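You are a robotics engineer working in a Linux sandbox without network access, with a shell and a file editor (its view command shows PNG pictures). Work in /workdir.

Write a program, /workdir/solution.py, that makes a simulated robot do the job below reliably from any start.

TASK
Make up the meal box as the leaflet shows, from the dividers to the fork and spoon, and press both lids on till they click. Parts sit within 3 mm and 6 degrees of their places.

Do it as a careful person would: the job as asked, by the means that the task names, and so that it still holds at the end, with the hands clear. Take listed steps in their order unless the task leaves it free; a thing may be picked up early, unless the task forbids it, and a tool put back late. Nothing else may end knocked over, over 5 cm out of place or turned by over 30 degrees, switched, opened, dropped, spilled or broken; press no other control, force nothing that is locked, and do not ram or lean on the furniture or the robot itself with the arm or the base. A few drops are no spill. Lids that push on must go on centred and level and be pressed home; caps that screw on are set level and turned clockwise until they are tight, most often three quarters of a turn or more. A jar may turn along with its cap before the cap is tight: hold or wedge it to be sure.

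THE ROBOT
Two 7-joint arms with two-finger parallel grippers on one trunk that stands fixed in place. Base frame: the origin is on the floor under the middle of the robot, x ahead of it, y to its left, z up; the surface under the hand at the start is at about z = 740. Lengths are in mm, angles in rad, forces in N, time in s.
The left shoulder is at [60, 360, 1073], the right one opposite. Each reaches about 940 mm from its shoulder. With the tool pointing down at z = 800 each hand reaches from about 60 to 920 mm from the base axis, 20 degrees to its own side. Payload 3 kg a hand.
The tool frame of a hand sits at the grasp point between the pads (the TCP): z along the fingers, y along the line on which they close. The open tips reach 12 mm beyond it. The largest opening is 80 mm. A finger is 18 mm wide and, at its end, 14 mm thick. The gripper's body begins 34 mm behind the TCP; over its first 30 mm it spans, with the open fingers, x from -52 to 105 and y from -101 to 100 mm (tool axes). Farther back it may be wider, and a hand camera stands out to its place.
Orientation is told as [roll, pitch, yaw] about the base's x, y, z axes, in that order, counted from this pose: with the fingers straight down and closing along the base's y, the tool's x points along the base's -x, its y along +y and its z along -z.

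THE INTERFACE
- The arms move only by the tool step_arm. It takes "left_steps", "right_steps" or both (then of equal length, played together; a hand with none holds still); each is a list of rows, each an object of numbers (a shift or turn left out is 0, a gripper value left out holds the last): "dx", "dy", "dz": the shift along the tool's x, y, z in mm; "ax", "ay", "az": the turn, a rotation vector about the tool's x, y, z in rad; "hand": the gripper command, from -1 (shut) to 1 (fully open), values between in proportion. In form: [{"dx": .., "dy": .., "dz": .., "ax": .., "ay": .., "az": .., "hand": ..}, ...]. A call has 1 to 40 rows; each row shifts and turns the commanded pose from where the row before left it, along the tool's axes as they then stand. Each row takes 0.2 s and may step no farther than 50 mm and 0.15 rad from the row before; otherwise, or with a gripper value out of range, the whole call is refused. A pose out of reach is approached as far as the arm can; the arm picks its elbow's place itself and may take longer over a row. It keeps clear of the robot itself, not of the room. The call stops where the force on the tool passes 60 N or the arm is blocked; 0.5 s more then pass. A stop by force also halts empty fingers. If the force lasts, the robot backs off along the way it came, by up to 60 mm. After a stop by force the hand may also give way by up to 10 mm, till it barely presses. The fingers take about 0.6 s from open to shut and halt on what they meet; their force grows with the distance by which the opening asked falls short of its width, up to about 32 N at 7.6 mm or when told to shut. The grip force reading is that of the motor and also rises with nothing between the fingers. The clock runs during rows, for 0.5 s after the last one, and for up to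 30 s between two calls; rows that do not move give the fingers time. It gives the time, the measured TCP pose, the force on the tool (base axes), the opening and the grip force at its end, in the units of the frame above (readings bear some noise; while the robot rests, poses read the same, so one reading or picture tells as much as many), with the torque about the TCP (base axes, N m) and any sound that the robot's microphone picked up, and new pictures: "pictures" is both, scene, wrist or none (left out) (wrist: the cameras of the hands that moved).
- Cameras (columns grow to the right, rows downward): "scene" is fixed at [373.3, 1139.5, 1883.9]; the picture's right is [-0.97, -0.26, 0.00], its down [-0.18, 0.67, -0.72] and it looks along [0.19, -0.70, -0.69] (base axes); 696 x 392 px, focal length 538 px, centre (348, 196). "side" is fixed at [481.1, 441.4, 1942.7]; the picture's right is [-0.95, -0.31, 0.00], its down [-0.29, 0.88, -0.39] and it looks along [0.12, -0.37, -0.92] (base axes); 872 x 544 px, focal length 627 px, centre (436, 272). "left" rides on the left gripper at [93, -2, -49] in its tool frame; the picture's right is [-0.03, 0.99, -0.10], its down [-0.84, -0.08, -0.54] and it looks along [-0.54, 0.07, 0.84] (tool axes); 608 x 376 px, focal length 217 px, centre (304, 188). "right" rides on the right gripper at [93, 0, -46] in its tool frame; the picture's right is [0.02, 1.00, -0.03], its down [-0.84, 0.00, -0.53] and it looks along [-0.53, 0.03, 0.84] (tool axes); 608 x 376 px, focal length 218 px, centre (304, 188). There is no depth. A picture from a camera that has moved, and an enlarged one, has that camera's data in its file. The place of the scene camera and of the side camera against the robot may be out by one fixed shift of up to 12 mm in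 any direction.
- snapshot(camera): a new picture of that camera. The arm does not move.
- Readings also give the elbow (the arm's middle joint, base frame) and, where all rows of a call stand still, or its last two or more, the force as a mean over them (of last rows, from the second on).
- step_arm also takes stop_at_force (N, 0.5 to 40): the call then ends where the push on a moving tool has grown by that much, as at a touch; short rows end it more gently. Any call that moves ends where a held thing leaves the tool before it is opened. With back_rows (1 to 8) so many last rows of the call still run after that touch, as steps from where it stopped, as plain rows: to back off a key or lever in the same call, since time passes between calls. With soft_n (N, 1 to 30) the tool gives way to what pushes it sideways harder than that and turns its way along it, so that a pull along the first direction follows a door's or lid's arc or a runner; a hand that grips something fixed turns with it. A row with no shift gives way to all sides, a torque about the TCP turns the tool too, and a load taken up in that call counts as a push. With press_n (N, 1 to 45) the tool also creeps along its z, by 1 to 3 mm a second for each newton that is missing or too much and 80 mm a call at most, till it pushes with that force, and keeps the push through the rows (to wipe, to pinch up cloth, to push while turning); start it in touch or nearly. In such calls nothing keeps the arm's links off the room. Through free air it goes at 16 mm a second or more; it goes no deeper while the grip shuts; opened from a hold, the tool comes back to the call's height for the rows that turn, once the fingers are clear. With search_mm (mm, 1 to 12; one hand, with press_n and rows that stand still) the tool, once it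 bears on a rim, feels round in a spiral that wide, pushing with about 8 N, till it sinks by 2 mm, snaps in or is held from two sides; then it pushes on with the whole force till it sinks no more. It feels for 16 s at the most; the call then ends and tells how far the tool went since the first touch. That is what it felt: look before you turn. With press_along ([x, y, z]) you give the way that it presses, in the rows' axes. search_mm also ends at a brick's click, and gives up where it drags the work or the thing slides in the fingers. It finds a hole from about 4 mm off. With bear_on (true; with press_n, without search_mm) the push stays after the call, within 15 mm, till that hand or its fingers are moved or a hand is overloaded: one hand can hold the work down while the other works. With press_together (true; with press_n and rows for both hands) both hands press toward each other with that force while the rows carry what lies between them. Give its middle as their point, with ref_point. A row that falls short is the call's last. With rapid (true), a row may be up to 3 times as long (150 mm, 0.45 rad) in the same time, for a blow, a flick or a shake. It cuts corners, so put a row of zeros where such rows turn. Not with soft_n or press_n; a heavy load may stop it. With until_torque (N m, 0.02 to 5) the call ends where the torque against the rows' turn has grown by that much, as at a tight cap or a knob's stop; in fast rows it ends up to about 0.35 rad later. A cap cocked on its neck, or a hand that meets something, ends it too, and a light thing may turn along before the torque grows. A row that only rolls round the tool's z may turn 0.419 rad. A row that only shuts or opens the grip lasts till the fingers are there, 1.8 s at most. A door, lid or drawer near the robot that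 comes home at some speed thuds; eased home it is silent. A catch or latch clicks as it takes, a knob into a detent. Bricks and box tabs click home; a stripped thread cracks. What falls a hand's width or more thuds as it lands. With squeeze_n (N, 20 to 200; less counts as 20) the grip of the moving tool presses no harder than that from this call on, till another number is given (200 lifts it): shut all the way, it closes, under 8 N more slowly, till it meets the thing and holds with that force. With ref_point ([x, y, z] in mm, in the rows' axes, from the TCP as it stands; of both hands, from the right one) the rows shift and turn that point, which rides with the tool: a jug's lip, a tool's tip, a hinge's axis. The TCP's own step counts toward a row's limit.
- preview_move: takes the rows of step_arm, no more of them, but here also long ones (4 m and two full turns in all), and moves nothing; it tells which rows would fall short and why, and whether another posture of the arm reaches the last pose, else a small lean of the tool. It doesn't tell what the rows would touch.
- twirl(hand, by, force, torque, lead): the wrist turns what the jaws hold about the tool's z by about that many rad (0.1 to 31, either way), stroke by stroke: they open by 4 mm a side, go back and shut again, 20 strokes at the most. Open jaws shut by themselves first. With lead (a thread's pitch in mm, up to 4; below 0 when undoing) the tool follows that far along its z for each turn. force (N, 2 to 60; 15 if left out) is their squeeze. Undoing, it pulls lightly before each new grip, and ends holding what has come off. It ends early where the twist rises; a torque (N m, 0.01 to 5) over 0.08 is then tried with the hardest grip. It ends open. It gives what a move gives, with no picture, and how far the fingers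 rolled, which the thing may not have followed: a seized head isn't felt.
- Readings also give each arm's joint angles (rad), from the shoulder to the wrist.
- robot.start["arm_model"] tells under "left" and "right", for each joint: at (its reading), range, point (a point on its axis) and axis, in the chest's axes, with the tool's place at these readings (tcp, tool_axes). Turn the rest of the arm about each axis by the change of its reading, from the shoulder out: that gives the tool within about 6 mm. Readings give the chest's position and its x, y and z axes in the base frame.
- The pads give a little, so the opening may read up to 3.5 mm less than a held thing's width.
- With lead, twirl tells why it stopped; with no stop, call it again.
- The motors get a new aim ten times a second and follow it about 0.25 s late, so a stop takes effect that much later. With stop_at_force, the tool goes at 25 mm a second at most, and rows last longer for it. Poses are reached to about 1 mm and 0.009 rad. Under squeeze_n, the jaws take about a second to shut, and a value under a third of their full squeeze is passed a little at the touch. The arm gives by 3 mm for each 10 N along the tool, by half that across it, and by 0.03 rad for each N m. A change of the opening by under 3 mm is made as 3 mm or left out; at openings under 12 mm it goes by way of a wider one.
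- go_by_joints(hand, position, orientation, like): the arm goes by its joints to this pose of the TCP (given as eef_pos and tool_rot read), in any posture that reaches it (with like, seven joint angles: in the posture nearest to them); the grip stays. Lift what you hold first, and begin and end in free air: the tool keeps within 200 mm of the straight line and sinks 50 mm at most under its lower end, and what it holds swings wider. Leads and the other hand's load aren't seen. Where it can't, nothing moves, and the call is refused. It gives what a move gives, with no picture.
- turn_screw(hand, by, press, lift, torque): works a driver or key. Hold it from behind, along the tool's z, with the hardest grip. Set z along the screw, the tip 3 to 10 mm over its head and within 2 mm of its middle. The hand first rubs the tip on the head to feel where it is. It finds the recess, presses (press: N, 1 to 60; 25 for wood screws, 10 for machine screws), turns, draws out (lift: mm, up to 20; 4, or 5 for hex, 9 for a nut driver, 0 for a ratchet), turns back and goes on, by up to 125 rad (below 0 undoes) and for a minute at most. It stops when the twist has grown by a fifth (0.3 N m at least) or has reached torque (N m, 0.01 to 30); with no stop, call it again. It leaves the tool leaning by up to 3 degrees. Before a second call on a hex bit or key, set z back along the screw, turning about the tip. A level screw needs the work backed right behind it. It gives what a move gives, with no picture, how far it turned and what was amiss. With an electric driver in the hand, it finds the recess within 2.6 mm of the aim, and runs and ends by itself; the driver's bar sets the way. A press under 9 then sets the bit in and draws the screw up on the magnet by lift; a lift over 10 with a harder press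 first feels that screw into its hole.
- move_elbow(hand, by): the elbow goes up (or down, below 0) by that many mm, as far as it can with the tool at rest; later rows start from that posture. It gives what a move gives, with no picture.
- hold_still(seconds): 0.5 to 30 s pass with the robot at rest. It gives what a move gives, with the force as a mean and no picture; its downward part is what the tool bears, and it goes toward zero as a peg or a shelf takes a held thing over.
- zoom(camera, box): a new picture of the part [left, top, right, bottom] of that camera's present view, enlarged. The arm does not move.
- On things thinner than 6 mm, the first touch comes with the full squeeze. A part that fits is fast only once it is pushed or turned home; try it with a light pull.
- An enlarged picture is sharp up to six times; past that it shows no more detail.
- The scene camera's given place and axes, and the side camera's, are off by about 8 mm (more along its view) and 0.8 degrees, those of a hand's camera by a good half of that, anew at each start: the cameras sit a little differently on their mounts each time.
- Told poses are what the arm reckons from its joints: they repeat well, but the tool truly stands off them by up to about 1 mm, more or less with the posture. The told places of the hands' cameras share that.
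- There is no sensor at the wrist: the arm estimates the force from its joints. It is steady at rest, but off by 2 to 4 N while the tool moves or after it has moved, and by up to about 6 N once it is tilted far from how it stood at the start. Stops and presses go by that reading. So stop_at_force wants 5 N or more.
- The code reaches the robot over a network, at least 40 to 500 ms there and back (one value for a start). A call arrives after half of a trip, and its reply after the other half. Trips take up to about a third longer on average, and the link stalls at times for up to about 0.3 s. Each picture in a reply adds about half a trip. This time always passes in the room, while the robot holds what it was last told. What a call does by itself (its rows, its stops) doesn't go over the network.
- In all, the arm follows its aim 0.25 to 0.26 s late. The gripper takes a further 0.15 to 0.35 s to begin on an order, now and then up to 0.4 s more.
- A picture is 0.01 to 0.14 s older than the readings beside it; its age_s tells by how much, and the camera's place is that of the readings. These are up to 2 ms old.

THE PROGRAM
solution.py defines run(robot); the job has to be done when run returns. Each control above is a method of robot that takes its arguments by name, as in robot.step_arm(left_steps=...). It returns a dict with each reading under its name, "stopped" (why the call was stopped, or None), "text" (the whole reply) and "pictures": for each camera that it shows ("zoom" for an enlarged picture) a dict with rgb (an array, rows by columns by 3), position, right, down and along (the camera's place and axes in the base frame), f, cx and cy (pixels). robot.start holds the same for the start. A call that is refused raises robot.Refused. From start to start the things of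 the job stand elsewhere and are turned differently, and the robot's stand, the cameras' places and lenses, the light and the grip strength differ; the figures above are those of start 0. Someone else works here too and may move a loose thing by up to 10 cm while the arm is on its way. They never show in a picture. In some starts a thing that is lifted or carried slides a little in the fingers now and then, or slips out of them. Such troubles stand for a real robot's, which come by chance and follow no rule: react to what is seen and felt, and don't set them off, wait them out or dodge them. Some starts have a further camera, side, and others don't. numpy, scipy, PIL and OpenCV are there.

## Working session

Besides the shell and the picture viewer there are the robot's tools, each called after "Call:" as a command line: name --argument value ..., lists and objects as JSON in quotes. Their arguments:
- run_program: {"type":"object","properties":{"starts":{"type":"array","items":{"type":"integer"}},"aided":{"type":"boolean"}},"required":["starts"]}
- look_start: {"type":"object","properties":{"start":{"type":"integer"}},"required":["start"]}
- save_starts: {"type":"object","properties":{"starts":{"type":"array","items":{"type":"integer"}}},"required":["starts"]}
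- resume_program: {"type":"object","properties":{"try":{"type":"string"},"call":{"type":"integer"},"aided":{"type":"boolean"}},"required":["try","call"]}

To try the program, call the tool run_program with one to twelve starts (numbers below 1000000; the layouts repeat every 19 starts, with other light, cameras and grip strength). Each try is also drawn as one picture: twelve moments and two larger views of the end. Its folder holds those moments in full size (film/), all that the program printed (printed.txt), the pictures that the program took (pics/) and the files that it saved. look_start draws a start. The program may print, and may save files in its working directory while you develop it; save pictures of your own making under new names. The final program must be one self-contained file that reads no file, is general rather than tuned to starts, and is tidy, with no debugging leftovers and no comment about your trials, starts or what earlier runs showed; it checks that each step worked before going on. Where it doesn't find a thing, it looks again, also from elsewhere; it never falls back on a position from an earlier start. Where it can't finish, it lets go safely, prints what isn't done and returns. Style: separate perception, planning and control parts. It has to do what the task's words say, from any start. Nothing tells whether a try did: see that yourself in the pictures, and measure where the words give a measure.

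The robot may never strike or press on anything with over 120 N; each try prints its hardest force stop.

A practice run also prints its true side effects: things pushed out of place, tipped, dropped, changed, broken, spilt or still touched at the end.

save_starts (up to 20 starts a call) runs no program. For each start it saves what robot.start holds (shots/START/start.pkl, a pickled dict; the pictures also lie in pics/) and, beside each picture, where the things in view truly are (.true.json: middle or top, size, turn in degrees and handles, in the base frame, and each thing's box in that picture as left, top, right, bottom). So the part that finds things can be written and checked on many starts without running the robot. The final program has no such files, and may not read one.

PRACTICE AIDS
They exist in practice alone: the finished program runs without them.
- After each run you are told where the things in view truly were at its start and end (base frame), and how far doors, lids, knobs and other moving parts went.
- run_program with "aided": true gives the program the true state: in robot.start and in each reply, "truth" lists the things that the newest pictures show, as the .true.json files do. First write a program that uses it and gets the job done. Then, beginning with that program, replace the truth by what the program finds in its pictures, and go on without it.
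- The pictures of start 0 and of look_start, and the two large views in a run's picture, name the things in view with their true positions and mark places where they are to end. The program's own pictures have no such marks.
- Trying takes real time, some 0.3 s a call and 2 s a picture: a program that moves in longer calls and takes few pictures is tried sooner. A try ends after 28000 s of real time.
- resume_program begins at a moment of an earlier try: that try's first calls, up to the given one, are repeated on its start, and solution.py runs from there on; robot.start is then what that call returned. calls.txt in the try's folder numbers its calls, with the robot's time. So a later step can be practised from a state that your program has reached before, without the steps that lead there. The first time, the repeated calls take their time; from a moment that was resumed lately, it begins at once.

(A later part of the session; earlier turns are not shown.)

```bash
cd /workdir && cat src/50_job.py
```

```text
# ======================================================================================
# The job
# ======================================================================================

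@dataclass(frozen=True)
class Step:
    """A step of the leaflet: a part and its seat in the box (nominal size; the ring is on the side of +y)."""
    kind: Kind
    place: tuple
    yaw: float = 0.0
    entry: float = 28.0         # how far above its seat the part may first touch anything
    squeeze: float = 200.0
    catch: float = 0.0          # how far above its seat a lid stands before it clicks
    margins: tuple = (2.5, 2.5)     # how far it may be seen off its seat, along and across; more where walls guide it


STEPS = (Step(LONG, (0, -17, FLOOR), margins=(5, 2.5)),
         Step(SHORT, (-29.5, 35.75, FLOOR), np.pi / 2, margins=(5, 2.5)),
         Step(SHORT, (29.5, 35.75, FLOOR), np.pi / 2, margins=(5, 2.5)),
         Step(RICE, (-63, 36, FLOOR), squeeze=20),
         Step(STEW, (63, 36, FLOOR), squeeze=20),
         Step(POT, (0, RING_Y, FLOOR), entry=8, squeeze=20),
         Step(CAP, (0, RING_Y, 32.4), entry=8, squeeze=20, catch=1.2, margins=(4, 4)),
         Step(FORK, (-0.7, -35, FLOOR), entry=22, margins=(1.7, 1.5)),
         Step(SPOON, (0, -68, FLOOR), margins=(1.7, 1.5)),
         Step(LID, (0, 0, 23.3), entry=9, catch=1.7, margins=(4, 4)))

# Where the left hand looks the table over from (x, y, height over the table, yaw, pitch); the right mirrors it.
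OUTLOOKS = ((570, 520, 290, -0.35, 0.25), (590, 170, 290, 0.0, 0.25), (760, 190, 290, 0.0, -0.2),
            (770, 450, 280, -1.2, 0.0), (790, 380, 280, -2.7, 0.0))
ROUGH_TABLE_Z = 740.0
ROUNDS = 16
THIN = 6.0
LIFT = SAG + 12
# Where, round its measured seat, a part is tried after it has failed to go in.
RETRY_OFFSETS = ((0, 0), (0, 0), (1.3, 0), (-1.3, 0), (0, 1.3), (0, -1.3),
                 (1.5, 1.5), (-1.5, -1.5), (1.5, -1.5), (-1.5, 1.5))


class Unfinished(Exception):
    """The job cannot go on."""


class Job:
    def __init__(self, robot):
        self.driver = Driver(robot)
        self.arms = self.driver.arms
        self.reaches = {name: arm.reach for name, arm in self.arms.items()}
        self.world = World(ROUGH_TABLE_Z)
        self.steps = {}
        self.touches = collections.Counter()    # how often each part has been pressed or slid since it was set down
        self.caught = set()
        self.sources = {}
        self.misses = self.mishaps = 0
        self.working = self.arms["left"]

    # ---- Getting about -----------------------------------------------------------------

    def travel(self, arm, goal, gap=None, still=0):
        route = plan_route(self.world, arm.reach, arm.aim, goal, max(arm.gap, gap or 0), arm.load)
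        self.driver.move({arm: route}, 25 if arm.load else 45, gap, still)

    def rest(self, arm):
        if not np.allclose(arm.aim, arm.rest):
            self.travel(arm, arm.rest)
            if arm.wound:
                self.driver.unwind(arm)

    def turn_of(self, hand):
        """The arm that is to work next, with the other one out of its way."""
        self.working = self.arms[hand]
        self.rest(self.driver.other(self.working))
        return self.working

    def free_arm_for(self, thing):
        """Gives the turn to the empty hand that is best placed for a thing."""
        def distance(arm):
            return norm(arm.reach.shoulder - thing.middle) - 120 * (arm is self.working and self.world.in_box(thing))

        return self.turn_of(min((arm for arm in self.arms.values() if not arm.load), key=distance).name)

    def best_arm(self, plan, purpose):
        """Gives the turn to the arm for which plan finds the cheapest pose; returns both."""
        plans = {arm: plan(arm) for arm in self.arms.values()}
        arm = min(plans, key=lambda arm: plans[arm][0] - (arm is self.working))
        if plans[arm][1] is None:
            raise Mishap(f"there is no way to {purpose}")
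        return self.turn_of(arm.name), plans[arm][1]

    # ---- Looking -----------------------------------------------------------------------

    def look_out(self, outlook, offset=(0, 0, 0)):
        x, y, height, yaw, pitch = outlook
        sides = {arm: arm.reach.side for arm in self.arms.values() if not arm.load}
        poses = {arm: shift(*offset) @ tool_pose(x, 30 + y * side, ROUGH_TABLE_Z + height, yaw * side, pitch=pitch)
                 for arm, side in sides.items()}
        self.driver.move({arm: [at_height(arm.aim, pose[2, 3]), pose] for arm, pose in poses.items()}, gap=80, still=2)
        return [self.driver.look(arm) for arm in poses]

    def look_round(self, offset=(0, 0, 0)):
        return [view for outlook in OUTLOOKS for view in self.look_out(outlook, offset)]

    def align_cameras(self):
        """Finds roughly how the cameras sit on the hands; returns the views of the fingers if they served."""
        views = []
        for gap in (80, 20):
            self.driver.play({arm: [] for arm in self.arms.values()}, gap, still=6)
            pads = grid([0], (-gap / 2, gap / 2), [3])
            views += [self.driver.look(arm, apply(arm.tool, pads), 25) for arm in self.arms.values()]
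        aligned = [align_on_fingers(arm.mount, [view for view in views if view.hand == hand])
                   for hand, arm in self.arms.items()]
        return views if all(aligned) else []

    def survey(self):
        """Calibrates the cameras and finds the box, the parts and the lie of the table."""
        world = self.world = World(ROUGH_TABLE_Z)
        self.steps, mounts = {}, [arm.mount for arm in self.arms.values()]
        views, close_views = [], []
        for outlook in OUTLOOKS:
            views += self.look_out(outlook)
            close_views = close_views or self.align_cameras()
        if not close_views:
            raise Unfinished("the hands' cameras do not show the fingers")
        feet = (ROUGH_TABLE_Z - 20, ROUGH_TABLE_Z + 20)
        if not world.find_box(views, feet):
            views += self.look_round((-40, 0, 40))
            if not world.find_box(views, feet):
                raise Unfinished("the box is nowhere to be seen")
        world.calibrate(views + close_views, mounts)
        world.find_leaflet(views)
        world.map_ground(views)
        for hand in self.arms:
            arm = self.turn_of(hand)
            for pose in plan_calibration(world, arm.reach, arm.mount):
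                self.travel(arm, pose, still=2)
                close_views.append(self.driver.look(arm, world.box.skin))
        world.calibrate(views + close_views, mounts)
        for step in STEPS:
            thing = world.identify(step.kind, views)
            if not thing:
                views += self.look_round((-40, 0, -30))
                thing = world.identify(step.kind, views, least=LIKELY)
            if not thing:
                raise Unfinished(f"the {step.kind.name} is nowhere to be seen")
            world.things.append(thing)
            self.steps[thing] = step
        world.map_ground(views)
        return True

    def search(self, thing):
        """Finds a thing that is not where it was: first near that place, then all over the table."""
        world, (x, y, _) = self.world, thing.middle
        arm = self.free_arm_for(thing)
        views = []
        for pose in plan_overlook(world, arm.reach, arm.mount, thing.middle):
            self.travel(arm, pose, gap=80, still=2)
            views.append(self.driver.look(arm))
        found = world.refind(thing, views, ((x - 180, x + 180), (y - 180, y + 180)))
        if not found:
            self.rest(arm)
            found = world.refind(thing, self.look_round(), least=LIKELY)
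        thing.lost = False
        if not found:
            raise Mishap(f"the {thing.kind.name} is nowhere to be seen")

    def measure(self, thing):
        """Takes the exact pose of a thing from close by, and that of the box if it lies in there."""
        world, arm = self.world, self.free_arm_for(thing)
        views = {subject: [] for subject in ([world.box, thing] if world.in_box(thing) else [thing])}
        yaw = arm.reach.split(arm.aim)[3] + self.mishaps % 3 * 0.6
        poses = plan_viewpoints(world, arm.reach, arm.mount, thing, yaw)
        for pose in sorted(poses, key=lambda pose: norm(difference(arm.aim, pose)[:3])):
            self.travel(arm, pose, gap=80, still=2)
            for subject in views:
                views[subject].append(self.driver.look(arm, subject.skin))
        for subject in views:
            if not world.measure(subject, views[subject]):
                subject.lost = True
                raise Mishap(f"the {subject.kind.name} is not where it was")
        if thing.kind in CUTLERY or thing.kind in DIVIDERS and tilt(thing.pose) > 0.7:
            world.map_blocks(thing, views[thing])

    def check_unmoved(self, arm, target):
        """Makes sure that the target and the things round it lie where they were seen."""
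        moved = self.world.missing(self.driver.look(arm), target)
        for thing in moved:
            thing.lost = True
        if moved:
            raise Mishap(f"the {moved[0].kind.name} is not where it was")

    def sight_load(self, arm, base):
        """Measures how the load lies in the fingers, with the idle hand's help; returns the pose of its base."""
        world, thing, watcher = self.world, arm.load, self.driver.other(arm)
        skin = apply(arm.tool, thing.skin)
        if np.allclose(watcher.aim, watcher.rest):
            pose = plan_watch(world, watcher.reach, watcher.mount, arm.reach, arm.tool, skin.mean(0))
            if pose is not None:
                self.travel(watcher, pose, gap=80, still=2)
        views = [self.driver.look(watcher, np.vstack([skin, world.box.skin])), self.driver.look(watcher, skin),
                 self.driver.look(arm), self.driver.look(arm, skin[norm(thing.skin, axis=1) < 70])]
        if not world.track_box(views):
            world.box.lost = True
            raise Mishap("the box is not where it was")
        if not world.measure_load(thing, views):
            self.give_up_load(arm)
        return world.match_up(thing, base, views)

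    # ---- Taking and putting ------------------------------------------------------------

    def seat(self, thing):
        """A part's pose in the box once it is in its place."""
        step = self.steps[thing]
        return shift(*np.multiply(step.place, self.world.scale)) @ turn(Z * step.yaw)

    def take(self, thing, goal):
        """Grips a thing so that it can be set down at goal, and lifts it; returns the arm that holds it."""
        pick = plan_transfer(self.world, self.reaches, thing, goal)
        if not pick or thing.kind in CUTLERY and pick.cost > AWKWARD:
            self.draw_out(thing, pick.cost - 10 if pick else HOPELESS)
        if not pick:
            self.rest(self.working)
            self.world.map_ground(self.look_round())
            raise Mishap(f"the {thing.kind.name} cannot be taken where it lies")
        arm = self.turn_of(pick.hand)
        self.travel(arm, backed_off(pick.pose, 45), pick.opening)
        self.driver.settle(arm, backed_off(pick.pose, 30))
        self.check_unmoved(arm, thing)
        try:
            self.close_on(arm, thing, pick.grip, pick.pose)
        except Mishap:
            self.world.snags += list(fingertips(arm.tool, arm.gap))
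            raise
        arm.hold(thing, pick.grip, pick.pose)
        self.sources[thing] = pick
        self.driver.move({arm: [raised(arm.aim, LIFT)]}, 7)
        return arm

    def draw_out(self, thing, cost):
        """Slides a flat thing to where it can be picked up at less than this cost, if there is such a place."""
        spots = bearing_spots(thing)
        change = plan_drag(self.world, self.reaches, thing, cost) if spots else None
        if change is not None:
            self.slide(thing, change, spots, ROUND_ABOUT)
            raise Mishap(f"the {thing.kind.name} had to be slid clear first")

    def close_on(self, arm, thing, grip, pose):
        """Moves in to a pose and closes the fingers on a thing."""
        if self.driver.feel(arm, pose) > 3:
            raise Mishap(f"the fingers met something on the way to the {thing.kind.name}")
        opening = arm.gap
        widest = grip.gap + 0.9 if grip.gap else grip.width + 3 + 30 * grip.roll
        for _ in range(4 if grip.gap else 1):
            if grip.gap:
                self.driver.narrow(arm, grip.gap)
            else:
                self.driver.set_gap(arm, 0, self.steps.get(thing, Step).squeeze)
            if max(1.0, grip.width - 9) < arm.gap < widest:
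                return
            self.driver.set_gap(arm, opening)
        raise Mishap(f"the fingers did not close on the {thing.kind.name}")

    def let_go(self, arm):
        """Opens the fingers and backs off; a thin thing that clings to a pad is freed by gripping it once more."""
        thing, width = arm.unload(), arm.gap
        self.driver.set_gap(arm, release_gap(width))
        for _ in range(4 if width < THIN else 0):
            if not self.world.clings(thing, self.driver.look(arm, thing.skin)):
                break
            self.driver.set_gap(arm, 0, 20)
            self.driver.set_gap(arm, release_gap(width))
        self.driver.move({arm: [backed_off(arm.aim, 35)]}, 12)

    def put_back(self, arm):
        """Sets the load down where it was taken from, or else under the arm's rest."""
        pick = self.sources[self.turn_of(arm.name).load]
        self.travel(arm, raised(pick.pose, LIFT) if pick.hand == arm.name else arm.rest)
        self.set_down(arm)

    def give_up_load(self, arm):
        """Puts back a load that the cameras do not show, and has it searched for."""
        thing = arm.load
        self.put_back(arm)
        thing.lost = True
        raise Mishap(f"the {thing.kind.name} could not be made out in the fingers")

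    def hand_over(self, giver, goal):
        """Passes the load to the other hand, which takes it so that it can be set down at goal."""
        world, thing, taker = self.world, giver.load, self.driver.other(giver)
        for _ in range(3):
            held = thing.pose
            _, grip, pose = plan_hand_over(world, giver.reach, taker.reach, thing, inv(held), giver.held_gap, goal)
            if not grip:
                raise Mishap(f"there is no way to pass the {thing.kind.name} to the other hand")
            self.travel(giver, pose)
            self.travel(taker, backed_off(pose @ held @ grip.tool, 80), grip.width + 16, still=3)
            skin = apply(giver.tool, thing.skin)
            if not world.measure_load(thing, [self.driver.look(arm, skin) for arm in (giver, taker)]):
                self.give_up_load(giver)
            if hands_apart(thing.pose @ grip.tool, giver.held_gap + 12, taker.gap) > 3:
                break
            self.rest(taker)
        else:
            raise Mishap(f"the {thing.kind.name} keeps sliding in the fingers")
        pose = giver.tool @ thing.pose @ grip.tool
        try:
            self.driver.settle(taker, backed_off(pose, 25))
            self.close_on(taker, thing, grip, pose)
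            taker.hold(thing, grip, pose)
            giver.load = None
        finally:
            empty = giver if taker.load else taker
            self.driver.set_gap(empty, empty.gap + 12)
            self.driver.move({empty: [backed_off(empty.aim, 80)]}, 15)
        self.rest(self.turn_of(taker.name))

    def put(self, arm):
        """Sets the load down in its seat."""
        world, thing = self.world, arm.load
        base = next(t for t in self.steps if t.kind is POT) if thing.kind is CAP else world.box
        goal = world.box.pose @ self.seat(thing)
        if base is not world.box:
            goal = shift(*(apply(base.frame(), Z * POT_Z) - goal[:3, 3]) * (1, 1, 0)) @ goal
        _, goal = placing(world, arm.reach, thing, inv(thing.pose), arm.held_gap, goal)
        on_base = inv(base.pose) @ goal
        highest = max(t.skin[:, 2].max() for t in world.things if t is world.box or world.in_box(t))
        hover = highest + LIFT - 3 - goal[2, 3]
        self.travel(arm, raised(goal, hover) @ inv(thing.pose), still=2)
        for _ in range(4):
            held = thing.pose
            goal = self.sight_load(arm, base) @ on_base @ shift(*RETRY_OFFSETS[self.misses % len(RETRY_OFFSETS)])
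            seated = with_finger_room(world, thing, arm.gap, goal) @ inv(thing.pose)
            self.driver.move({arm: [raised(seated, hover)]}, 15, still=2)
            if slip(held, thing.pose) > 8:
                continue
            if self.insert(arm, seated):
                self.let_go(arm)
                self.misses = 0
                return
            self.misses += 1
            self.driver.move({arm: [at_height(arm.aim, seated[2, 3] + hover)]}, 8, still=2)
        raise Mishap(f"the {thing.kind.name} does not go into its seat")

    def insert(self, arm, seated):
        """Lowers the load into its seat; returns whether it got there."""
        thing, step = arm.load, self.steps[arm.load]
        entry = step.entry * self.world.scale + 2
        if self.lower(arm, seated, (entry + 6, entry)) > entry + 2:
            return False
        return self.lower(arm, seated, (3, -1) if entry > 15 else [-1]) < step.catch + 2.8 or self.clicked(thing)

    def clicked(self, thing):
        """Whether a lid has been heard to click since it was last taken."""
        if self.steps[thing].catch and self.driver.clicks:
            self.caught.add(thing)
        self.driver.clicks = 0
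        return thing in self.caught

    def bring(self, thing):
        """Brings a part to its seat, by way of the other hand if the one that has it cannot set it down there."""
        goal = self.world.box.pose @ self.seat(thing)
        if not thing.holder:
            self.take(thing, goal)
            self.touches[thing] = self.driver.clicks = 0
            self.caught.discard(thing)
        for _ in range(3):
            arm = self.turn_of(thing.holder)
            if placing(self.world, arm.reach, thing, inv(thing.pose), arm.held_gap, goal)[0] < HOPELESS:
                self.put(arm)
                return
            self.hand_over(arm, goal)
        raise Mishap(f"neither hand can set the {thing.kind.name} down")

    def lower(self, arm, pose, heights):
        """Lowers the tool to a pose by way of these heights over it, till it bears; returns the height reached."""
        for height in heights:
            if self.driver.feel(arm, raised(pose, height), 1.8) > 1.5:
                break
        return arm.tool[2, 3] - pose[2, 3]

    def poise(self, thing, spots, yaws, change=np.eye(4)):
        """Brings shut fingers over one of these spots of a thing; returns the arm and its pose at the touch."""
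        arm, pose = self.best_arm(lambda arm: plan_poke(self.world, arm.reach, thing, spots, yaws, arm.aim, change),
                                  f"touch the {thing.kind.name}")
        self.travel(arm, raised(pose, 40), gap=0)
        self.driver.settle(arm, raised(pose, 30))
        self.check_unmoved(arm, thing)
        self.touches[thing] += 1
        return arm, pose

    def press_on(self, thing, forces):
        """Presses a part down in its middle, harder each time, till it clicks."""
        arm, pose = self.poise(thing, [Z * thing.kind.body.high[2]], ROUND_ABOUT)
        for force in forces:
            self.driver.settle(arm, raised(pose, 10))
            self.driver.feel(arm, raised(pose, -6), 1.5)
            self.driver.press(arm, force)
            if self.clicked(thing):
                break

    def slide(self, thing, change, spots, yaws, depth=3.0):
        """Makes a level change to a flat thing's pose, with the fingertips bearing lightly on it."""
        arm, pose = self.poise(thing, spots, yaws, change)
        if self.lower(arm, pose, (8, -4)) > 7:
            raise Mishap(f"the fingers met something over the {thing.kind.name}")
        self.driver.wipe(arm, change, depth)
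        thing.pose = change @ thing.pose

    def slide_home(self, thing):
        """Slides cutlery into its seat: more lightly if the box comes along, more firmly if the fingertips slip."""
        box, depth = self.world.box, 2.0
        while self.near_seat(thing) and not self.in_place(thing):
            change = at_height(box.pose @ self.seat(thing), thing.pose[2, 3]) @ inv(levelled(thing.pose))
            way, places = apply(change, thing.middle) - thing.middle, np.array([box.middle, thing.middle])
            across = bearing(thing.pose[:3, 1])
            self.slide(thing, change, bearing_spots(thing)[:1], (across, across + np.pi), depth)
            self.measure(thing)
            if norm(way) > 1.5:
                box_share, own_share = ([box.middle, thing.middle] - places) @ way / (way @ way)
                depth = np.clip(depth * (0.4 if box_share > 0.4 else 1.6 if own_share < 0.4 else 1), 0.5, 5)

    # ---- The steps ---------------------------------------------------------------------

    def misfit(self, thing):
        """How far a part is off its seat: shift and turn in the seat's axes."""
        pose = inv(self.world.box.pose @ self.seat(thing)) @ thing.pose
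        turned = min((rotvec(pose @ like) for like in likenesses(thing.kind)), key=norm)
        middle = apply(inv(thing.pose), thing.middle)
        return apply(pose, middle) - middle, turned if thing.kind.folds else swing(Z, pose[:3, 2])

    def station_box(self):
        """Brings the empty box to where the arms can fill it, unless it stands there; returns True once it does."""
        world, box = self.world, self.world.box
        if box.holder:
            self.set_down(self.arms[box.holder])
        self.measure(box)
        goal = plan_station(world, self.reaches, {thing: self.seat(thing) for thing in self.steps})
        if not np.allclose(goal, box.pose):
            arm = self.take(box, goal)
            self.travel(arm, raised(goal, LIFT) @ inv(box.pose), still=3)
            self.set_down(arm)
            self.measure(box)
        return True

    def set_down(self, arm):
        """Lowers the load onto whatever is under it, and lets go."""
        thing = arm.load
        self.driver.feel(arm, raised(arm.tool, self.world.table - 0.5 - apply(arm.tool, thing.skin)[:, 2].min()))
        self.let_go(arm)
        if thing is self.world.box:
            thing.pose = at_height(levelled(thing.pose), self.world.table)

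    def in_place(self, thing):
        """Whether a part is seen well within its margins, or just within them after several corrections."""
        (x, y, z), turned = self.misfit(thing)
        along, across = self.steps[thing].margins
        lenience = np.interp(self.touches[thing], (2, 6), (1, 1.7))
        trust = (0.4, 1, 1) if thing.kind in CUTLERY else 1        # the roll of a narrow thing hardly shows
        return np.hypot(x / along, y / across) < lenience and z < 2.2 and norm(turned * trust) < 0.085

    def near_seat(self, thing):
        """Whether a part is cutlery that lies flat near its seat, and is still worth sliding."""
        (x, y, z), turned = self.misfit(thing)
        return (thing.kind in CUTLERY and abs(x) < 20 and abs(y) < 18 and z < 4 and norm(turned) < 0.4
                and self.touches[thing] < 12)

    def work_on(self, thing):
        """Looks how a part lies and does the next thing that is due; returns True once it sits as it should."""
        if thing.holder:
            self.bring(thing)
        self.measure(thing)
        catch, touches = self.steps[thing].catch, self.touches[thing]
        (x, y, z), _ = self.misfit(thing)
        fast = touches > 0 if self.clicked(thing) else touches > 1 and z < catch / 2
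        if self.in_place(thing) and (fast or not catch):
            return True
        if catch and np.hypot(x, y) < 4 and z < catch + 3 and touches < 2:
            self.press_on(thing, (25, 45, 55))
        elif thing.kind in (LONG, SHORT, POT) and np.hypot(x, y) < 2.5 and z < 5 and not touches:
            self.press_on(thing, [15])
        elif self.near_seat(thing):
            self.slide_home(thing)
            return self.in_place(thing)
        else:
            self.bring(thing)
        return False

    def check_cutlery(self):
        """Puts fork and spoon right, as work on the one may shift the other; returns True if both sat well."""
        touches = self.touches.copy()
        return all([self.work_on(thing) for thing in self.steps if thing.kind in CUTLERY]) and touches == self.touches

    def get_clear(self):
        """Brings both hands into free air; what has slipped out of them is taken to have fallen straight down."""
        for thing in self.world.things:
            if thing.lost:
                thing.pose = at_height(thing.pose, min(thing.pose[2, 3], self.world.table + 35))
        for arm in self.arms.values():
            lowest = apply(arm.tool, arm.load.skin if arm.load else hand_skin(0))[:, 2].min()
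            if arm.stuck and arm.wound:
                self.driver.play({arm: arm.reach.line(arm.aim, at_height(arm.aim, arm.rest[2, 3]), 15)}, still=2)
                self.driver.unwind(arm)
            elif lowest < self.world.table + 60:
                self.driver.move({arm: [raised(arm.aim, self.world.table + 65 - lowest)]}, 10)

    def persist(self, action, *args):
        """Repeats an action till it reports success, mending mishaps in between."""
        shaken = False
        for _ in range(ROUNDS):
            try:
                if shaken:
                    self.get_clear()
                for thing in self.world.things:
                    if thing.lost:
                        self.search(thing)
                shaken = False
                if action(*args):
                    return
            except Mishap as mishap:
                print(f"Trying again: {mishap}.")
                self.mishaps += 1
                shaken = True
        raise Unfinished("repeated attempts did not succeed")

    def make_up(self):
        self.persist(self.survey)
        self.persist(self.station_box)
        for thing in self.steps:
            if thing.kind is LID:
                self.persist(self.check_cutlery)
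            self.persist(self.work_on, thing)
            self.world.seated.append(thing)

    def wind_up(self):
        """Puts back whatever is still held and takes both hands clear."""
        self.get_clear()
        for arm in self.arms.values():
            if arm.load:
                self.put_back(arm)
        self.rest(self.turn_of(self.working.name))


def run(robot):
    job = Job(robot)
    try:
        job.make_up()
    except Unfinished as reason:
        print(f"Not done: {', '.join(step.kind.name for step in STEPS[len(job.world.seated):])}; {reason}.")
    for _ in range(3):
        try:
            job.wind_up()
            return
        except Mishap as mishap:
            print(f"While taking the hands clear, {mishap}.")
```

```bash
cd /workdir/dev && tail -n 42 ../runs/035_start103/trace.txt | cut -c1-170; cat show.py; python3 show.py 0.8 035_103:34:35
```

```text
   lowered to 27.8 [-0.8 2.7 -27.7 0.3 -0. -0.2]
  E108 measure_load short divider(held) -> True d[0.3 -0. 1.8 0.3 -0.7 -0. ] | short:0/0,0/0,100/99,100/104
  E109 match_up short divider(held) box[695.4 -73.1 751.7] -> d[0. 0. 0. 0. -0.1 -0. ] d[0. -0. 0. -0. 0. -0.] | short:0/0,0/0,98/105,99/107 box:99/197,100/109,86/264,86/
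   #503 l stop_8 z801.3 F[0 0 0] g2.5 
   #504 l stop_8 z794.5 F[0 0 1] g2.5 
   lowered to 31.6 [0.5 1.4 -31.6 0.2 -0.1 -0.1]
   #505 l stop_8 z793.3 F[1 0 1] g2.5 touch 
   lowered to 30.4 [0. 2.1 -30.4 0.2 -0.1 -0.3]
  E110 measure_load short divider(held) -> True d[0. 0. -0. 0. -0.1 -0. ] | short:0/0,0/0,100/100,100/101
  E111 match_up short divider(held) box[696. -73.6 751.7] -> d[-0. 0. -0. 0. 0. -0.] d[0. -0. 0. 0. 0. 0.] | short:0/0,0/0,98/103,98/104 box:98/196,100/107,86/272,88/290
   #514 l stop_8 z801.9 F[0 0 0] g2.5 
   #515 l stop_8 z794.3 F[-1 0 1] g2.5 
   lowered to 31.7 [0.5 1.8 -31.6 0.1 -0.2 0.2]
   #516 l stop_8 z793.3 F[-1 1 2] g2.5 touch 
   lowered to 30.7 [-0.3 3. -30.5 0.2 -0.2 0.2]
  E112 measure_load short divider(held) -> True d[-0.2 -0. -0.2 -0. 0.4 0. ] | short:0/0,100/3,100/100,100/100
  E113 match_up short divider(held) box[697.4 -74.6 751.7] -> d[0.1 -0. 0.1 -0. -0.2 -0. ] d[0. 0. 0. -0. 0. 0.] | short:0/0,0/0,99/103,99/104 box:98/198,100/110,86/258,8
   #523 l stop_8 z801.0 F[-2 -1 1] g2.5 
   #524 l stop_8 z795.2 F[0 0 1] g2.5 
   lowered to 32.0 [-0.6 1.6 -32. -0.2 0.1 -0.1]
   #525 l stop_8 z793.2 F[0 0 2] g2.5 touch 
   lowered to 30.0 [-0.8 2.5 -29.9 -0.5 0. -0.1]
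Trying again: the short divider does not go into its seat.
#528 hand_over left
Trying again: there is no way to pass the short divider to the other hand.
#528 hand_over left
Trying again: there is no way to pass the short divider to the other hand.
#528 hand_over left
Trying again: there is no way to pass the short divider to the other hand.
#528 hand_over left
Trying again: there is no way to pass the short divider to the other hand.
#528 hand_over left
Trying again: there is no way to pass the short divider to the other hand.
#528 hand_over left
Trying again: there is no way to pass the short divider to the other hand.
Not done: short divider, rice tub, stew tub, sauce pot, pot lid, fork, spoon, box lid; repeated attempts did not succeed.
#529 set_down left
   #530 l stop_8 z771.7 F[0 0 0] g2.5 touch 
   #531 l squee200 z771.7 F[-1 1 0] g16.7 
  E114 clings short divider[734.2 168.8 761.5] -> False d[-0. 0. 0. -0. -0. -0.] | short:98/125 short:4/126 short:5/125
END  clicks 0 slides []
END t 860.7 calls 536 views 214 cpu 123
from lib import *
ims=[]
for a in sys.argv[2:]:
    d,*es=a.split(':'); t=Trace(d.replace('_','_start'))
    for e in es: ims+=t.pics(int(e))
mont(ims,'/workdir/view/a.png',4 if len(ims)>6 else 2 if len(ims)<5 else 3,float(sys.argv[1]))
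```

View /workdir/view/a.png

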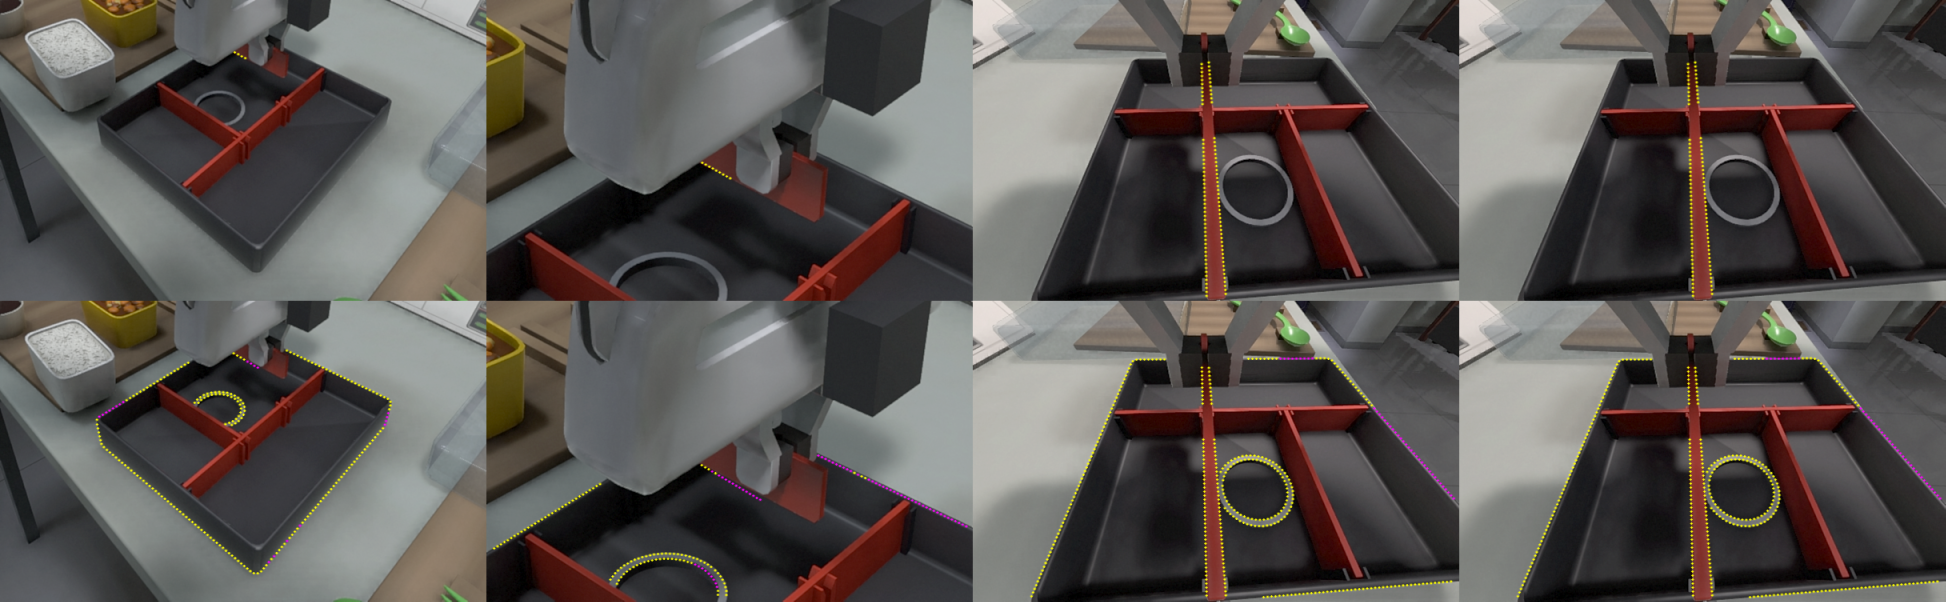

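```bash
cd /workdir && grep -n "^def \|^class \|    def " src/20_perception.py | tr '\n' ' ' | sed 's/  */ /g' | cut -c1-4000; echo; sed -n '/^def match(/,/^def align_on_fingers/p' src/20_perception.py
```

```text
8:class Thing: 15: def frame(self, tools=None): 21: def middle(self): 25: def radius(self): 29: def skin(self): 33:def hand_things(hand, gap): 39:class Mount: 45: def pose(self): 50:class View: 61: def camera(self): 65: def hands(self): 69: def fingers(self): 72: def pixels(self, points): 76: def shows(self, pixels, margin=5): 79: def uncovered(self, things): 91:def in_front(corners, depth=8.0): 103:def colour_maps(view): 127:def level_map(views, images, masks, corner, shape, grain): 143:def spot(kind, scale, views, window, feet, known=(), count=3): 194:def silhouette(view, pieces, overlap, spacing=5.0): 222:def unhidden(view, points, tone, others): 238:def find_edges(view, pixels, normals, tone, reach): 259:class Match: 268:def match(view, thing, others, reach, drift=np.zeros(3)): 288:def view_drifts(views, holder): 296:def fit(leeways, views, others, reaches, mounts=(), sizing=False, carriers=None): 349:def quality(tally): 363:def leeway(thing): 373:def refine(thing, views, others, reaches=COARSE): 377:def refine_from(thing, poses, views, others, enough=0.75, reaches=COARSE): 391:def refine_lengthwise(thing, views, others): 395: def merit(pose): 404:def pad_contrasts(view, shifts): 415:def align_on_fingers(mount, views): 431:def tilted_guesses(thing): 438:def beyond_edge(brightness): 452:def find_oblongs(pictures, half_sizes): 477:def find_ridges(pictures): 486:class World: 491: def __init__(self, table): 500: def find_box(self, views, feet): 512: def calibrate(self, views, mounts): 517: def find_leaflet(self, views): 521: def identify(self, kind, views, window=WINDOW,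 apart_from=(), highest=20, least=SURE): 533: def map_ground(self, views): 537: def from_above(colour, height): 552: def map_blocks(self, thing, views, span=130): 574: def cells(self, points): 579: def footprint(self, corners): 584: def ground(self, points): 588: def resting_poses(self, thing): 597: def in_box(self, thing): 601: def move_box(self, pose, contents=None): 607: def track_box(self, views): 625: def refind(self, thing, views, window=WINDOW, least=SURE): 635: def refind_box(self, views, window): 652: def measure(self, thing, views): 670: def measure_load(self, thing, views): 685: def match_up(self, thing, base, views): 694: def clings(self, thing, view): 702: def missing(self, view, target): 

def match(view, thing, others, reach, drift=np.zeros(3)):
    """Looks for the thing's edges up to reach mm from where they should be."""
    to_camera = shift(*drift) @ inv(view.camera) @ thing.frame(view.tools)
    hands = [h for h in view.hands if h.holder != view.hand or FINGER is h.kind is not thing.kind]
    others = [other for other in others if other is not thing] + hands
    found = [(np.zeros((0, 3)), np.zeros((0, 2)), np.zeros(0), np.zeros(0), np.zeros(0, bool))]
    for outline in thing.kind.outlines:
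        points, normals = silhouette(view, [apply(to_camera, piece) for piece in outline.pieces], outline.overlap)
        clear = unhidden(view, points, outline.tone, others)
        if clear.sum() < 3:
            continue
        points, normals = points[clear], normals[clear]
        per_mm = view.focal / np.median(points[:, 2])
        span = int(np.clip(reach * per_mm, 2, 90))
        offsets, drop = find_edges(view, view.pixels(points), normals, outline.tone, span)
        weights = ramp(drop, 0.06, 0.26) / (1 + (offsets / (0.25 * span + 0.2)) ** 2) ** 2 / (1 + 0.4 * span) ** 2
        found.append((points, normals, offsets, weights, (drop > 0.07) & (np.abs(offsets) < max(1.0, 0.6 * per_mm))))
    return Match(*map(np.concatenate, zip(*found)))


def view_drifts(views, holder):
    """For each view, the key and expected size of its camera's shift off the reckoned place.

    Where a held thing is fitted, all is taken as its own arm reckons it, so that only the other arm is off.
    """
    return {view: (view.hand, 0.05 if view.hand == holder else 0.8) if holder else (view, 0.25) for view in views}


def fit(leeways, views, others, reaches, mounts=(), sizing=False, carriers=None):
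    """Moves things until their outlines lie on the edges in the views.

    leeways gives each thing's expected error: shifts and turns along its axes, or its holder's; carriers tells which
    things also go along with another of them. The errors of the given camera mounts (for which the fingers serve as
    well) and the things' size can be fitted along with them.
    Returns, for each thing, a row (outline points on an edge, outline points in sight) for each view.
    """
    drifts = view_drifts(views, next((thing.holder for thing in leeways if thing.holder), None))
    spreads = {**leeways, **{key: [size] * 3 for key, size in drifts.values()},
               **{mount: [3, 3, 8, 0.006, 0.006, 0.006] for mount in mounts}, "size": [0.05 if sizing else 1e-6]}
    limits = np.cumsum([0] + [len(spread) for spread in spreads.values()])
    slots = {key: np.arange(a, b) for key, a, b in zip(spreads, limits, limits[1:])}
    stiffness = 1 / np.concatenate(list(spreads.values())) ** 2
    state = np.zeros(limits[-1])
    for mount in mounts:
        state[slots[mount]] = mount.error
    begun = {thing: (thing.pose, thing.scale) for thing in leeways}
    movers = {thing: [thing] + ([carriers[thing]] if thing in (carriers or ()) else []) for thing in leeways}
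    pivots = {t: np.eye(4) if t.holder else shift(*(t.middle - t.pose[:3, 3])) @ t.pose for t in leeways}
    tally = {thing: np.zeros((len(views), 2)) for thing in leeways}
    for reach in reaches:
        normal, pull = np.diag(stiffness), -stiffness * state
        for index, view in enumerate(views):
            drift = drifts[view][0]
            for thing in list(leeways) + (view.fingers if view.mount in mounts else []):
                found = match(view, thing, others, reach, state[slots[drift]] * (thing.holder != view.hand))
                points, depth = found.points, found.points[:, 2:]
                slope = view.focal / depth * np.c_[found.normals, -(found.normals * points[:, :2] / depth).sum(1)]
                columns = {drift: slope} if thing.holder != view.hand else {}
                if view.mount in mounts:
                    columns[view.mount] = -np.c_[slope, np.cross(points, slope)]
                if thing in leeways:
                    tally[thing][index] = found.hits.sum(), len(points)
                    origin = (inv(view.camera) @ thing.frame(view.tools))[:3, 3]
                    columns["size"] = ((points - origin) * slope).sum(1, keepdims=True)
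                for mover in movers.get(thing, ()):
                    to_pivot = inv(view.tools.get(mover.holder, np.eye(4)) @ pivots[mover]) @ view.camera
                    levers, turned = apply(to_pivot, points) - state[slots[mover][:3]], slope @ to_pivot[:3, :3].T
                    columns[mover] = np.c_[turned, np.cross(levers, turned)]
                used, rows = np.concatenate([slots[key] for key in columns]), np.hstack(list(columns.values()))
                normal[np.ix_(used, used)] += rows.T @ (found.weights[:, None] * rows)
                pull[used] += rows.T @ (found.weights * found.offsets)
        state += np.linalg.solve(normal, pull)
        for thing, (pose, scale) in begun.items():
            for mover in movers[thing]:
                pose = pivots[mover] @ nudge(state[slots[mover]]) @ inv(pivots[mover]) @ pose
            thing.pose, thing.scale = pose, scale * (1 + state[-1])
        for mount in mounts:
            mount.error = state[slots[mount]]
    return tally


def quality(tally):
    """The share of an outline that lies on edges; low where little of it is in sight."""
    hits, seen = np.reshape(tally, (-1, 2)).sum(0)
    return hits / (seen + 5)


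# ---- What is known of the table ------------------------------------------------------

COARSE = (7, 5, 4, 3, 2, 1.5, 1, 0.7)           # how far from an outline its edges are sought, round by round
FINE = (3, 2, 1.5, 1, 0.7, 0.7)
SURE, LIKELY = 0.85, 0.6                        # the merit from which on a find is believed: at once, at a second look
PLAY = (1, 1, 0.3, 0.005, 0.005, 0.02)          # the leeway of a part in the box against the box


def leeway(thing):
    """How far the thing's pose may be off: shifts and turns."""
    if thing.holder:
        return (5, 0.3, 5, 0.02, 0.15, 0.002) if thing.kind is LID else (5, 0.1, 5, 0.02, 0.15, 0.02)
    if thing.kind is BOX:
        return 10, 10, 1e-3, 1e-6, 1e-6, 0.2
    on_edge = thing.kind in (LONG, SHORT, LID) and tilt(thing.pose) < 0.7
    return 10, 10, 10, 0.015 if on_edge else 0.2, 0.2, 0.2


def refine(thing, views, others, reaches=COARSE):
    return fit({thing: leeway(thing)}, views, others, reaches)[thing]


def refine_from(thing, poses, views, others, enough=0.75, reaches=COARSE):
    """Fits the thing from several first guesses, keeps the best fit and returns its quality."""
    best, best_pose = -1.0, None
    for pose in poses:
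        thing.pose = pose
        merit = quality(refine(thing, views, others, reaches))
        if merit > best + 0.02:
            best, best_pose = merit, thing.pose
        if best > enough:
            break
    thing.pose = best_pose
    return best


def refine_lengthwise(thing, views, others):
    """Fits an oblong thing anew from the place along its length that suits the views best; returns the quality."""
    others = [other for other in others if other is not thing]

    def merit(pose):
        found = [match(view, replace(thing, pose=pose), others, 1.0) for view in views]
        return quality([(each.hits.sum(), len(each.hits)) for each in found])

    length = min(70, thing.kind.body.high[0])
    best = max((thing.pose @ shift(x) for x in np.arange(-length, length, 1.0)), key=merit)
    return refine_from(thing, [thing.pose, best], views, others, enough=1, reaches=FINE[1:])


def pad_contrasts(view, shifts):
    """For each shift of the camera, how much the outline of its own hand's pads runs from dark to light."""
    light = np.log(cv2.GaussianBlur(view.rgb.mean(2, dtype=np.float32), (0, 0), view.focal / 200) + 30)
    pads = [apply(inv(view.camera) @ finger.frame(view.tools), PAD) for finger in view.fingers]
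    points, normals = silhouette(view, pads, False, view.focal / 40)
    pixels = view.pixels((points - shifts[:, None]).reshape(-1, 3)).reshape(len(shifts), -1, 2)
    inside, outside = (cv2.remap(light, np.float32(pixels + side * normals * view.focal / 70), None, cv2.INTER_LINEAR,
                                 borderMode=cv2.BORDER_REPLICATE) for side in (-1, 1))
    return np.clip(outside - inside, -0.2, 0.2).mean(1)


def align_on_fingers(mount, views):
```

```bash
cd /workdir && sed -n '/    def track_box/,$p' src/20_perception.py
```

```text
    def track_box(self, views):
        """Fits the box, which slides easily, with the large parts in it; returns whether the views bear it out."""
        group = [self.box] + [part for part in self.seated if part.kind in (LONG, RICE, STEW)]
        others = [thing for thing in self.things if thing not in group]
        best, best_pose = 0.45, None
        for x, y in sorted(itertools.product((0, 8, -8), repeat=2), key=np.count_nonzero):
            change = self.box.pose @ shift(x, y) @ inv(self.box.pose)
            box, *parts = [replace(thing, pose=change @ thing.pose) for thing in group]
            tally = fit({box: leeway(box), **dict.fromkeys(parts, PLAY)}, views, others + [box] + parts, COARSE,
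                        carriers=dict.fromkeys(parts, box))
            if quality(list(tally.values())) > best:
                best, best_pose = quality(list(tally.values())), box.pose
            if best > 0.78:
                break
        if best_pose is not None:
            self.move_box(best_pose)
        return best_pose is not None

    def refind(self, thing, views, window=WINDOW, least=SURE):
        """Looks for a thing anew in a window; returns whether it was found."""
        if thing is self.box:
            return self.refind_box(views, window)
        lost = [other for other in self.things if other.lost]
        found = self.identify(thing.kind, views, window, lost, highest=50, least=least)
        if found:
            thing.pose = found.pose
        return bool(found)

    def refind_box(self, views, window):
        """Looks for the box anew, by its own look or by that of a part in it."""
        before, contents = self.box.pose, list(filter(self.in_box, self.things))
        guesses = [[guess.pose @ turn(Z * quarter * np.pi / 2) for quarter in range(4)]
                   for _, guess in spot(BOX, self.scale, views, window, (self.table, self.table), count=1)]
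        for part in (part for part in contents if part.kind in (LONG, RICE, STEW)):
            found = self.identify(part.kind, views, window, contents + [self.box])
            if found:
                guesses.append([found.pose @ turn(Z * angle) @ inv(part.pose) @ before for angle in (0, np.pi)])
        for turns in guesses:
            least_turned = max(turns, key=lambda pose: pose[:3, 0] @ before[:3, 0])
            self.move_box(at_height(levelled(least_turned), self.table), contents)
            if self.track_box(views):
                return True
        self.move_box(before, contents)
        return False

    def measure(self, thing, views):
        """Fits a lying thing to close views; returns whether each of them bears it out."""
        if thing is self.box:
            return self.track_box(views)
        before = thing.pose
        guesses = tilted_guesses(thing) + [before @ shift(y=y) for y in (5, -5)] + self.resting_poses(thing)
        merit = refine_from(thing, guesses, views, self.things, enough=0.8)
        if thing.kind in CUTLERY:
            over = about(thing.middle, turn(thing.pose[:3, 0] * np.pi)) @ thing.pose
            merit = refine_from(thing, [thing.pose, over], views, self.things, enough=1)
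        if thing.kind in (LONG, SHORT, LID):
            merit = refine_lengthwise(thing, views, self.things)
        tally = refine(thing, views, self.things, FINE[-2:])
        if not views or merit < 0.4 or min(map(quality, tally)) < 0.25:
            thing.pose = before
            return False
        return True

    def measure_load(self, thing, views):
        """Fits a held thing, which may have slid in the fingers; returns whether the views bear it out."""
        before = thing.pose
        slides = sorted(grid((0, 8, -8), (0, 0.15, -0.15, 0.35, -0.35), (0, 6, 12, 18)), key=np.count_nonzero)
        guesses = [shift(x, 0, z) @ turn(Y * pitch) @ before for x, pitch, z in slides]
        fits = [(refine_from(thing, poses, views, self.things, 0.85, reaches), thing.pose)
                for poses, reaches in (([before], FINE), (guesses, COARSE))]
        merit, thing.pose = max(fits, key=lambda each: each[0])
        if thing.kind.folds:
            merit = refine_lengthwise(thing, views, self.things)
        if merit < 0.3:
            thing.pose = before
            return False
        return True

    def match_up(self, thing, base, views):
        """Fits a held thing together with what it is to go on; returns the latter's pose as the holder reckons it."""
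        group = [self.box] + [part for part in self.seated if part.kind in (LONG, RICE, STEW) or part is base]
        box, *parts = trials = [replace(member) for member in group]
        others = [other for other in self.things if other not in group] + trials
        leeways = {thing: leeway(thing), box: (3, 3, 0.7, 1e-6, 1e-6, 0.05), **dict.fromkeys(parts, PLAY)}
        fit(leeways, views, others, (4,) + FINE, carriers=dict.fromkeys(parts, box))
        return trials[group.index(base)].pose

    def clings(self, thing, view):
        """Whether a thin thing that has just been let go has gone aside with one of the fingers."""
        tool, way = view.tools[view.hand], (view.gaps[view.hand] - WALL) / 2
        trial, others = replace(thing), [other for other in self.things if other is not thing]
        guesses = [shift(*tool[:3, 1] * aside) @ thing.pose for aside in (0, way, -way)]
        merit = refine_from(trial, guesses, [view], others, enough=1, reaches=FINE[1:])
        return merit > 0.3 and abs(difference(tool, trial.pose @ inv(thing.pose) @ tool)[1]) > way / 2

    def missing(self, view, target):
        """The loose things round a target, itself included, that the view should show and does not."""
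        gone = []
        for thing in self.things:
            loose = thing.kind.outlines and not thing.holder and not self.in_box(thing)
            if loose and norm(thing.middle - target.middle) < 130 + thing.radius:
                trial, others = replace(thing), [other for other in self.things if other is not thing]
                tally = refine(trial, [view], others, FINE[1:] if thing is target else COARSE)
                if tally[0, 1] > 20 and quality(tally) < (0.34 if thing is target else 0.2):
                    gone.append(thing)
        return gone
```

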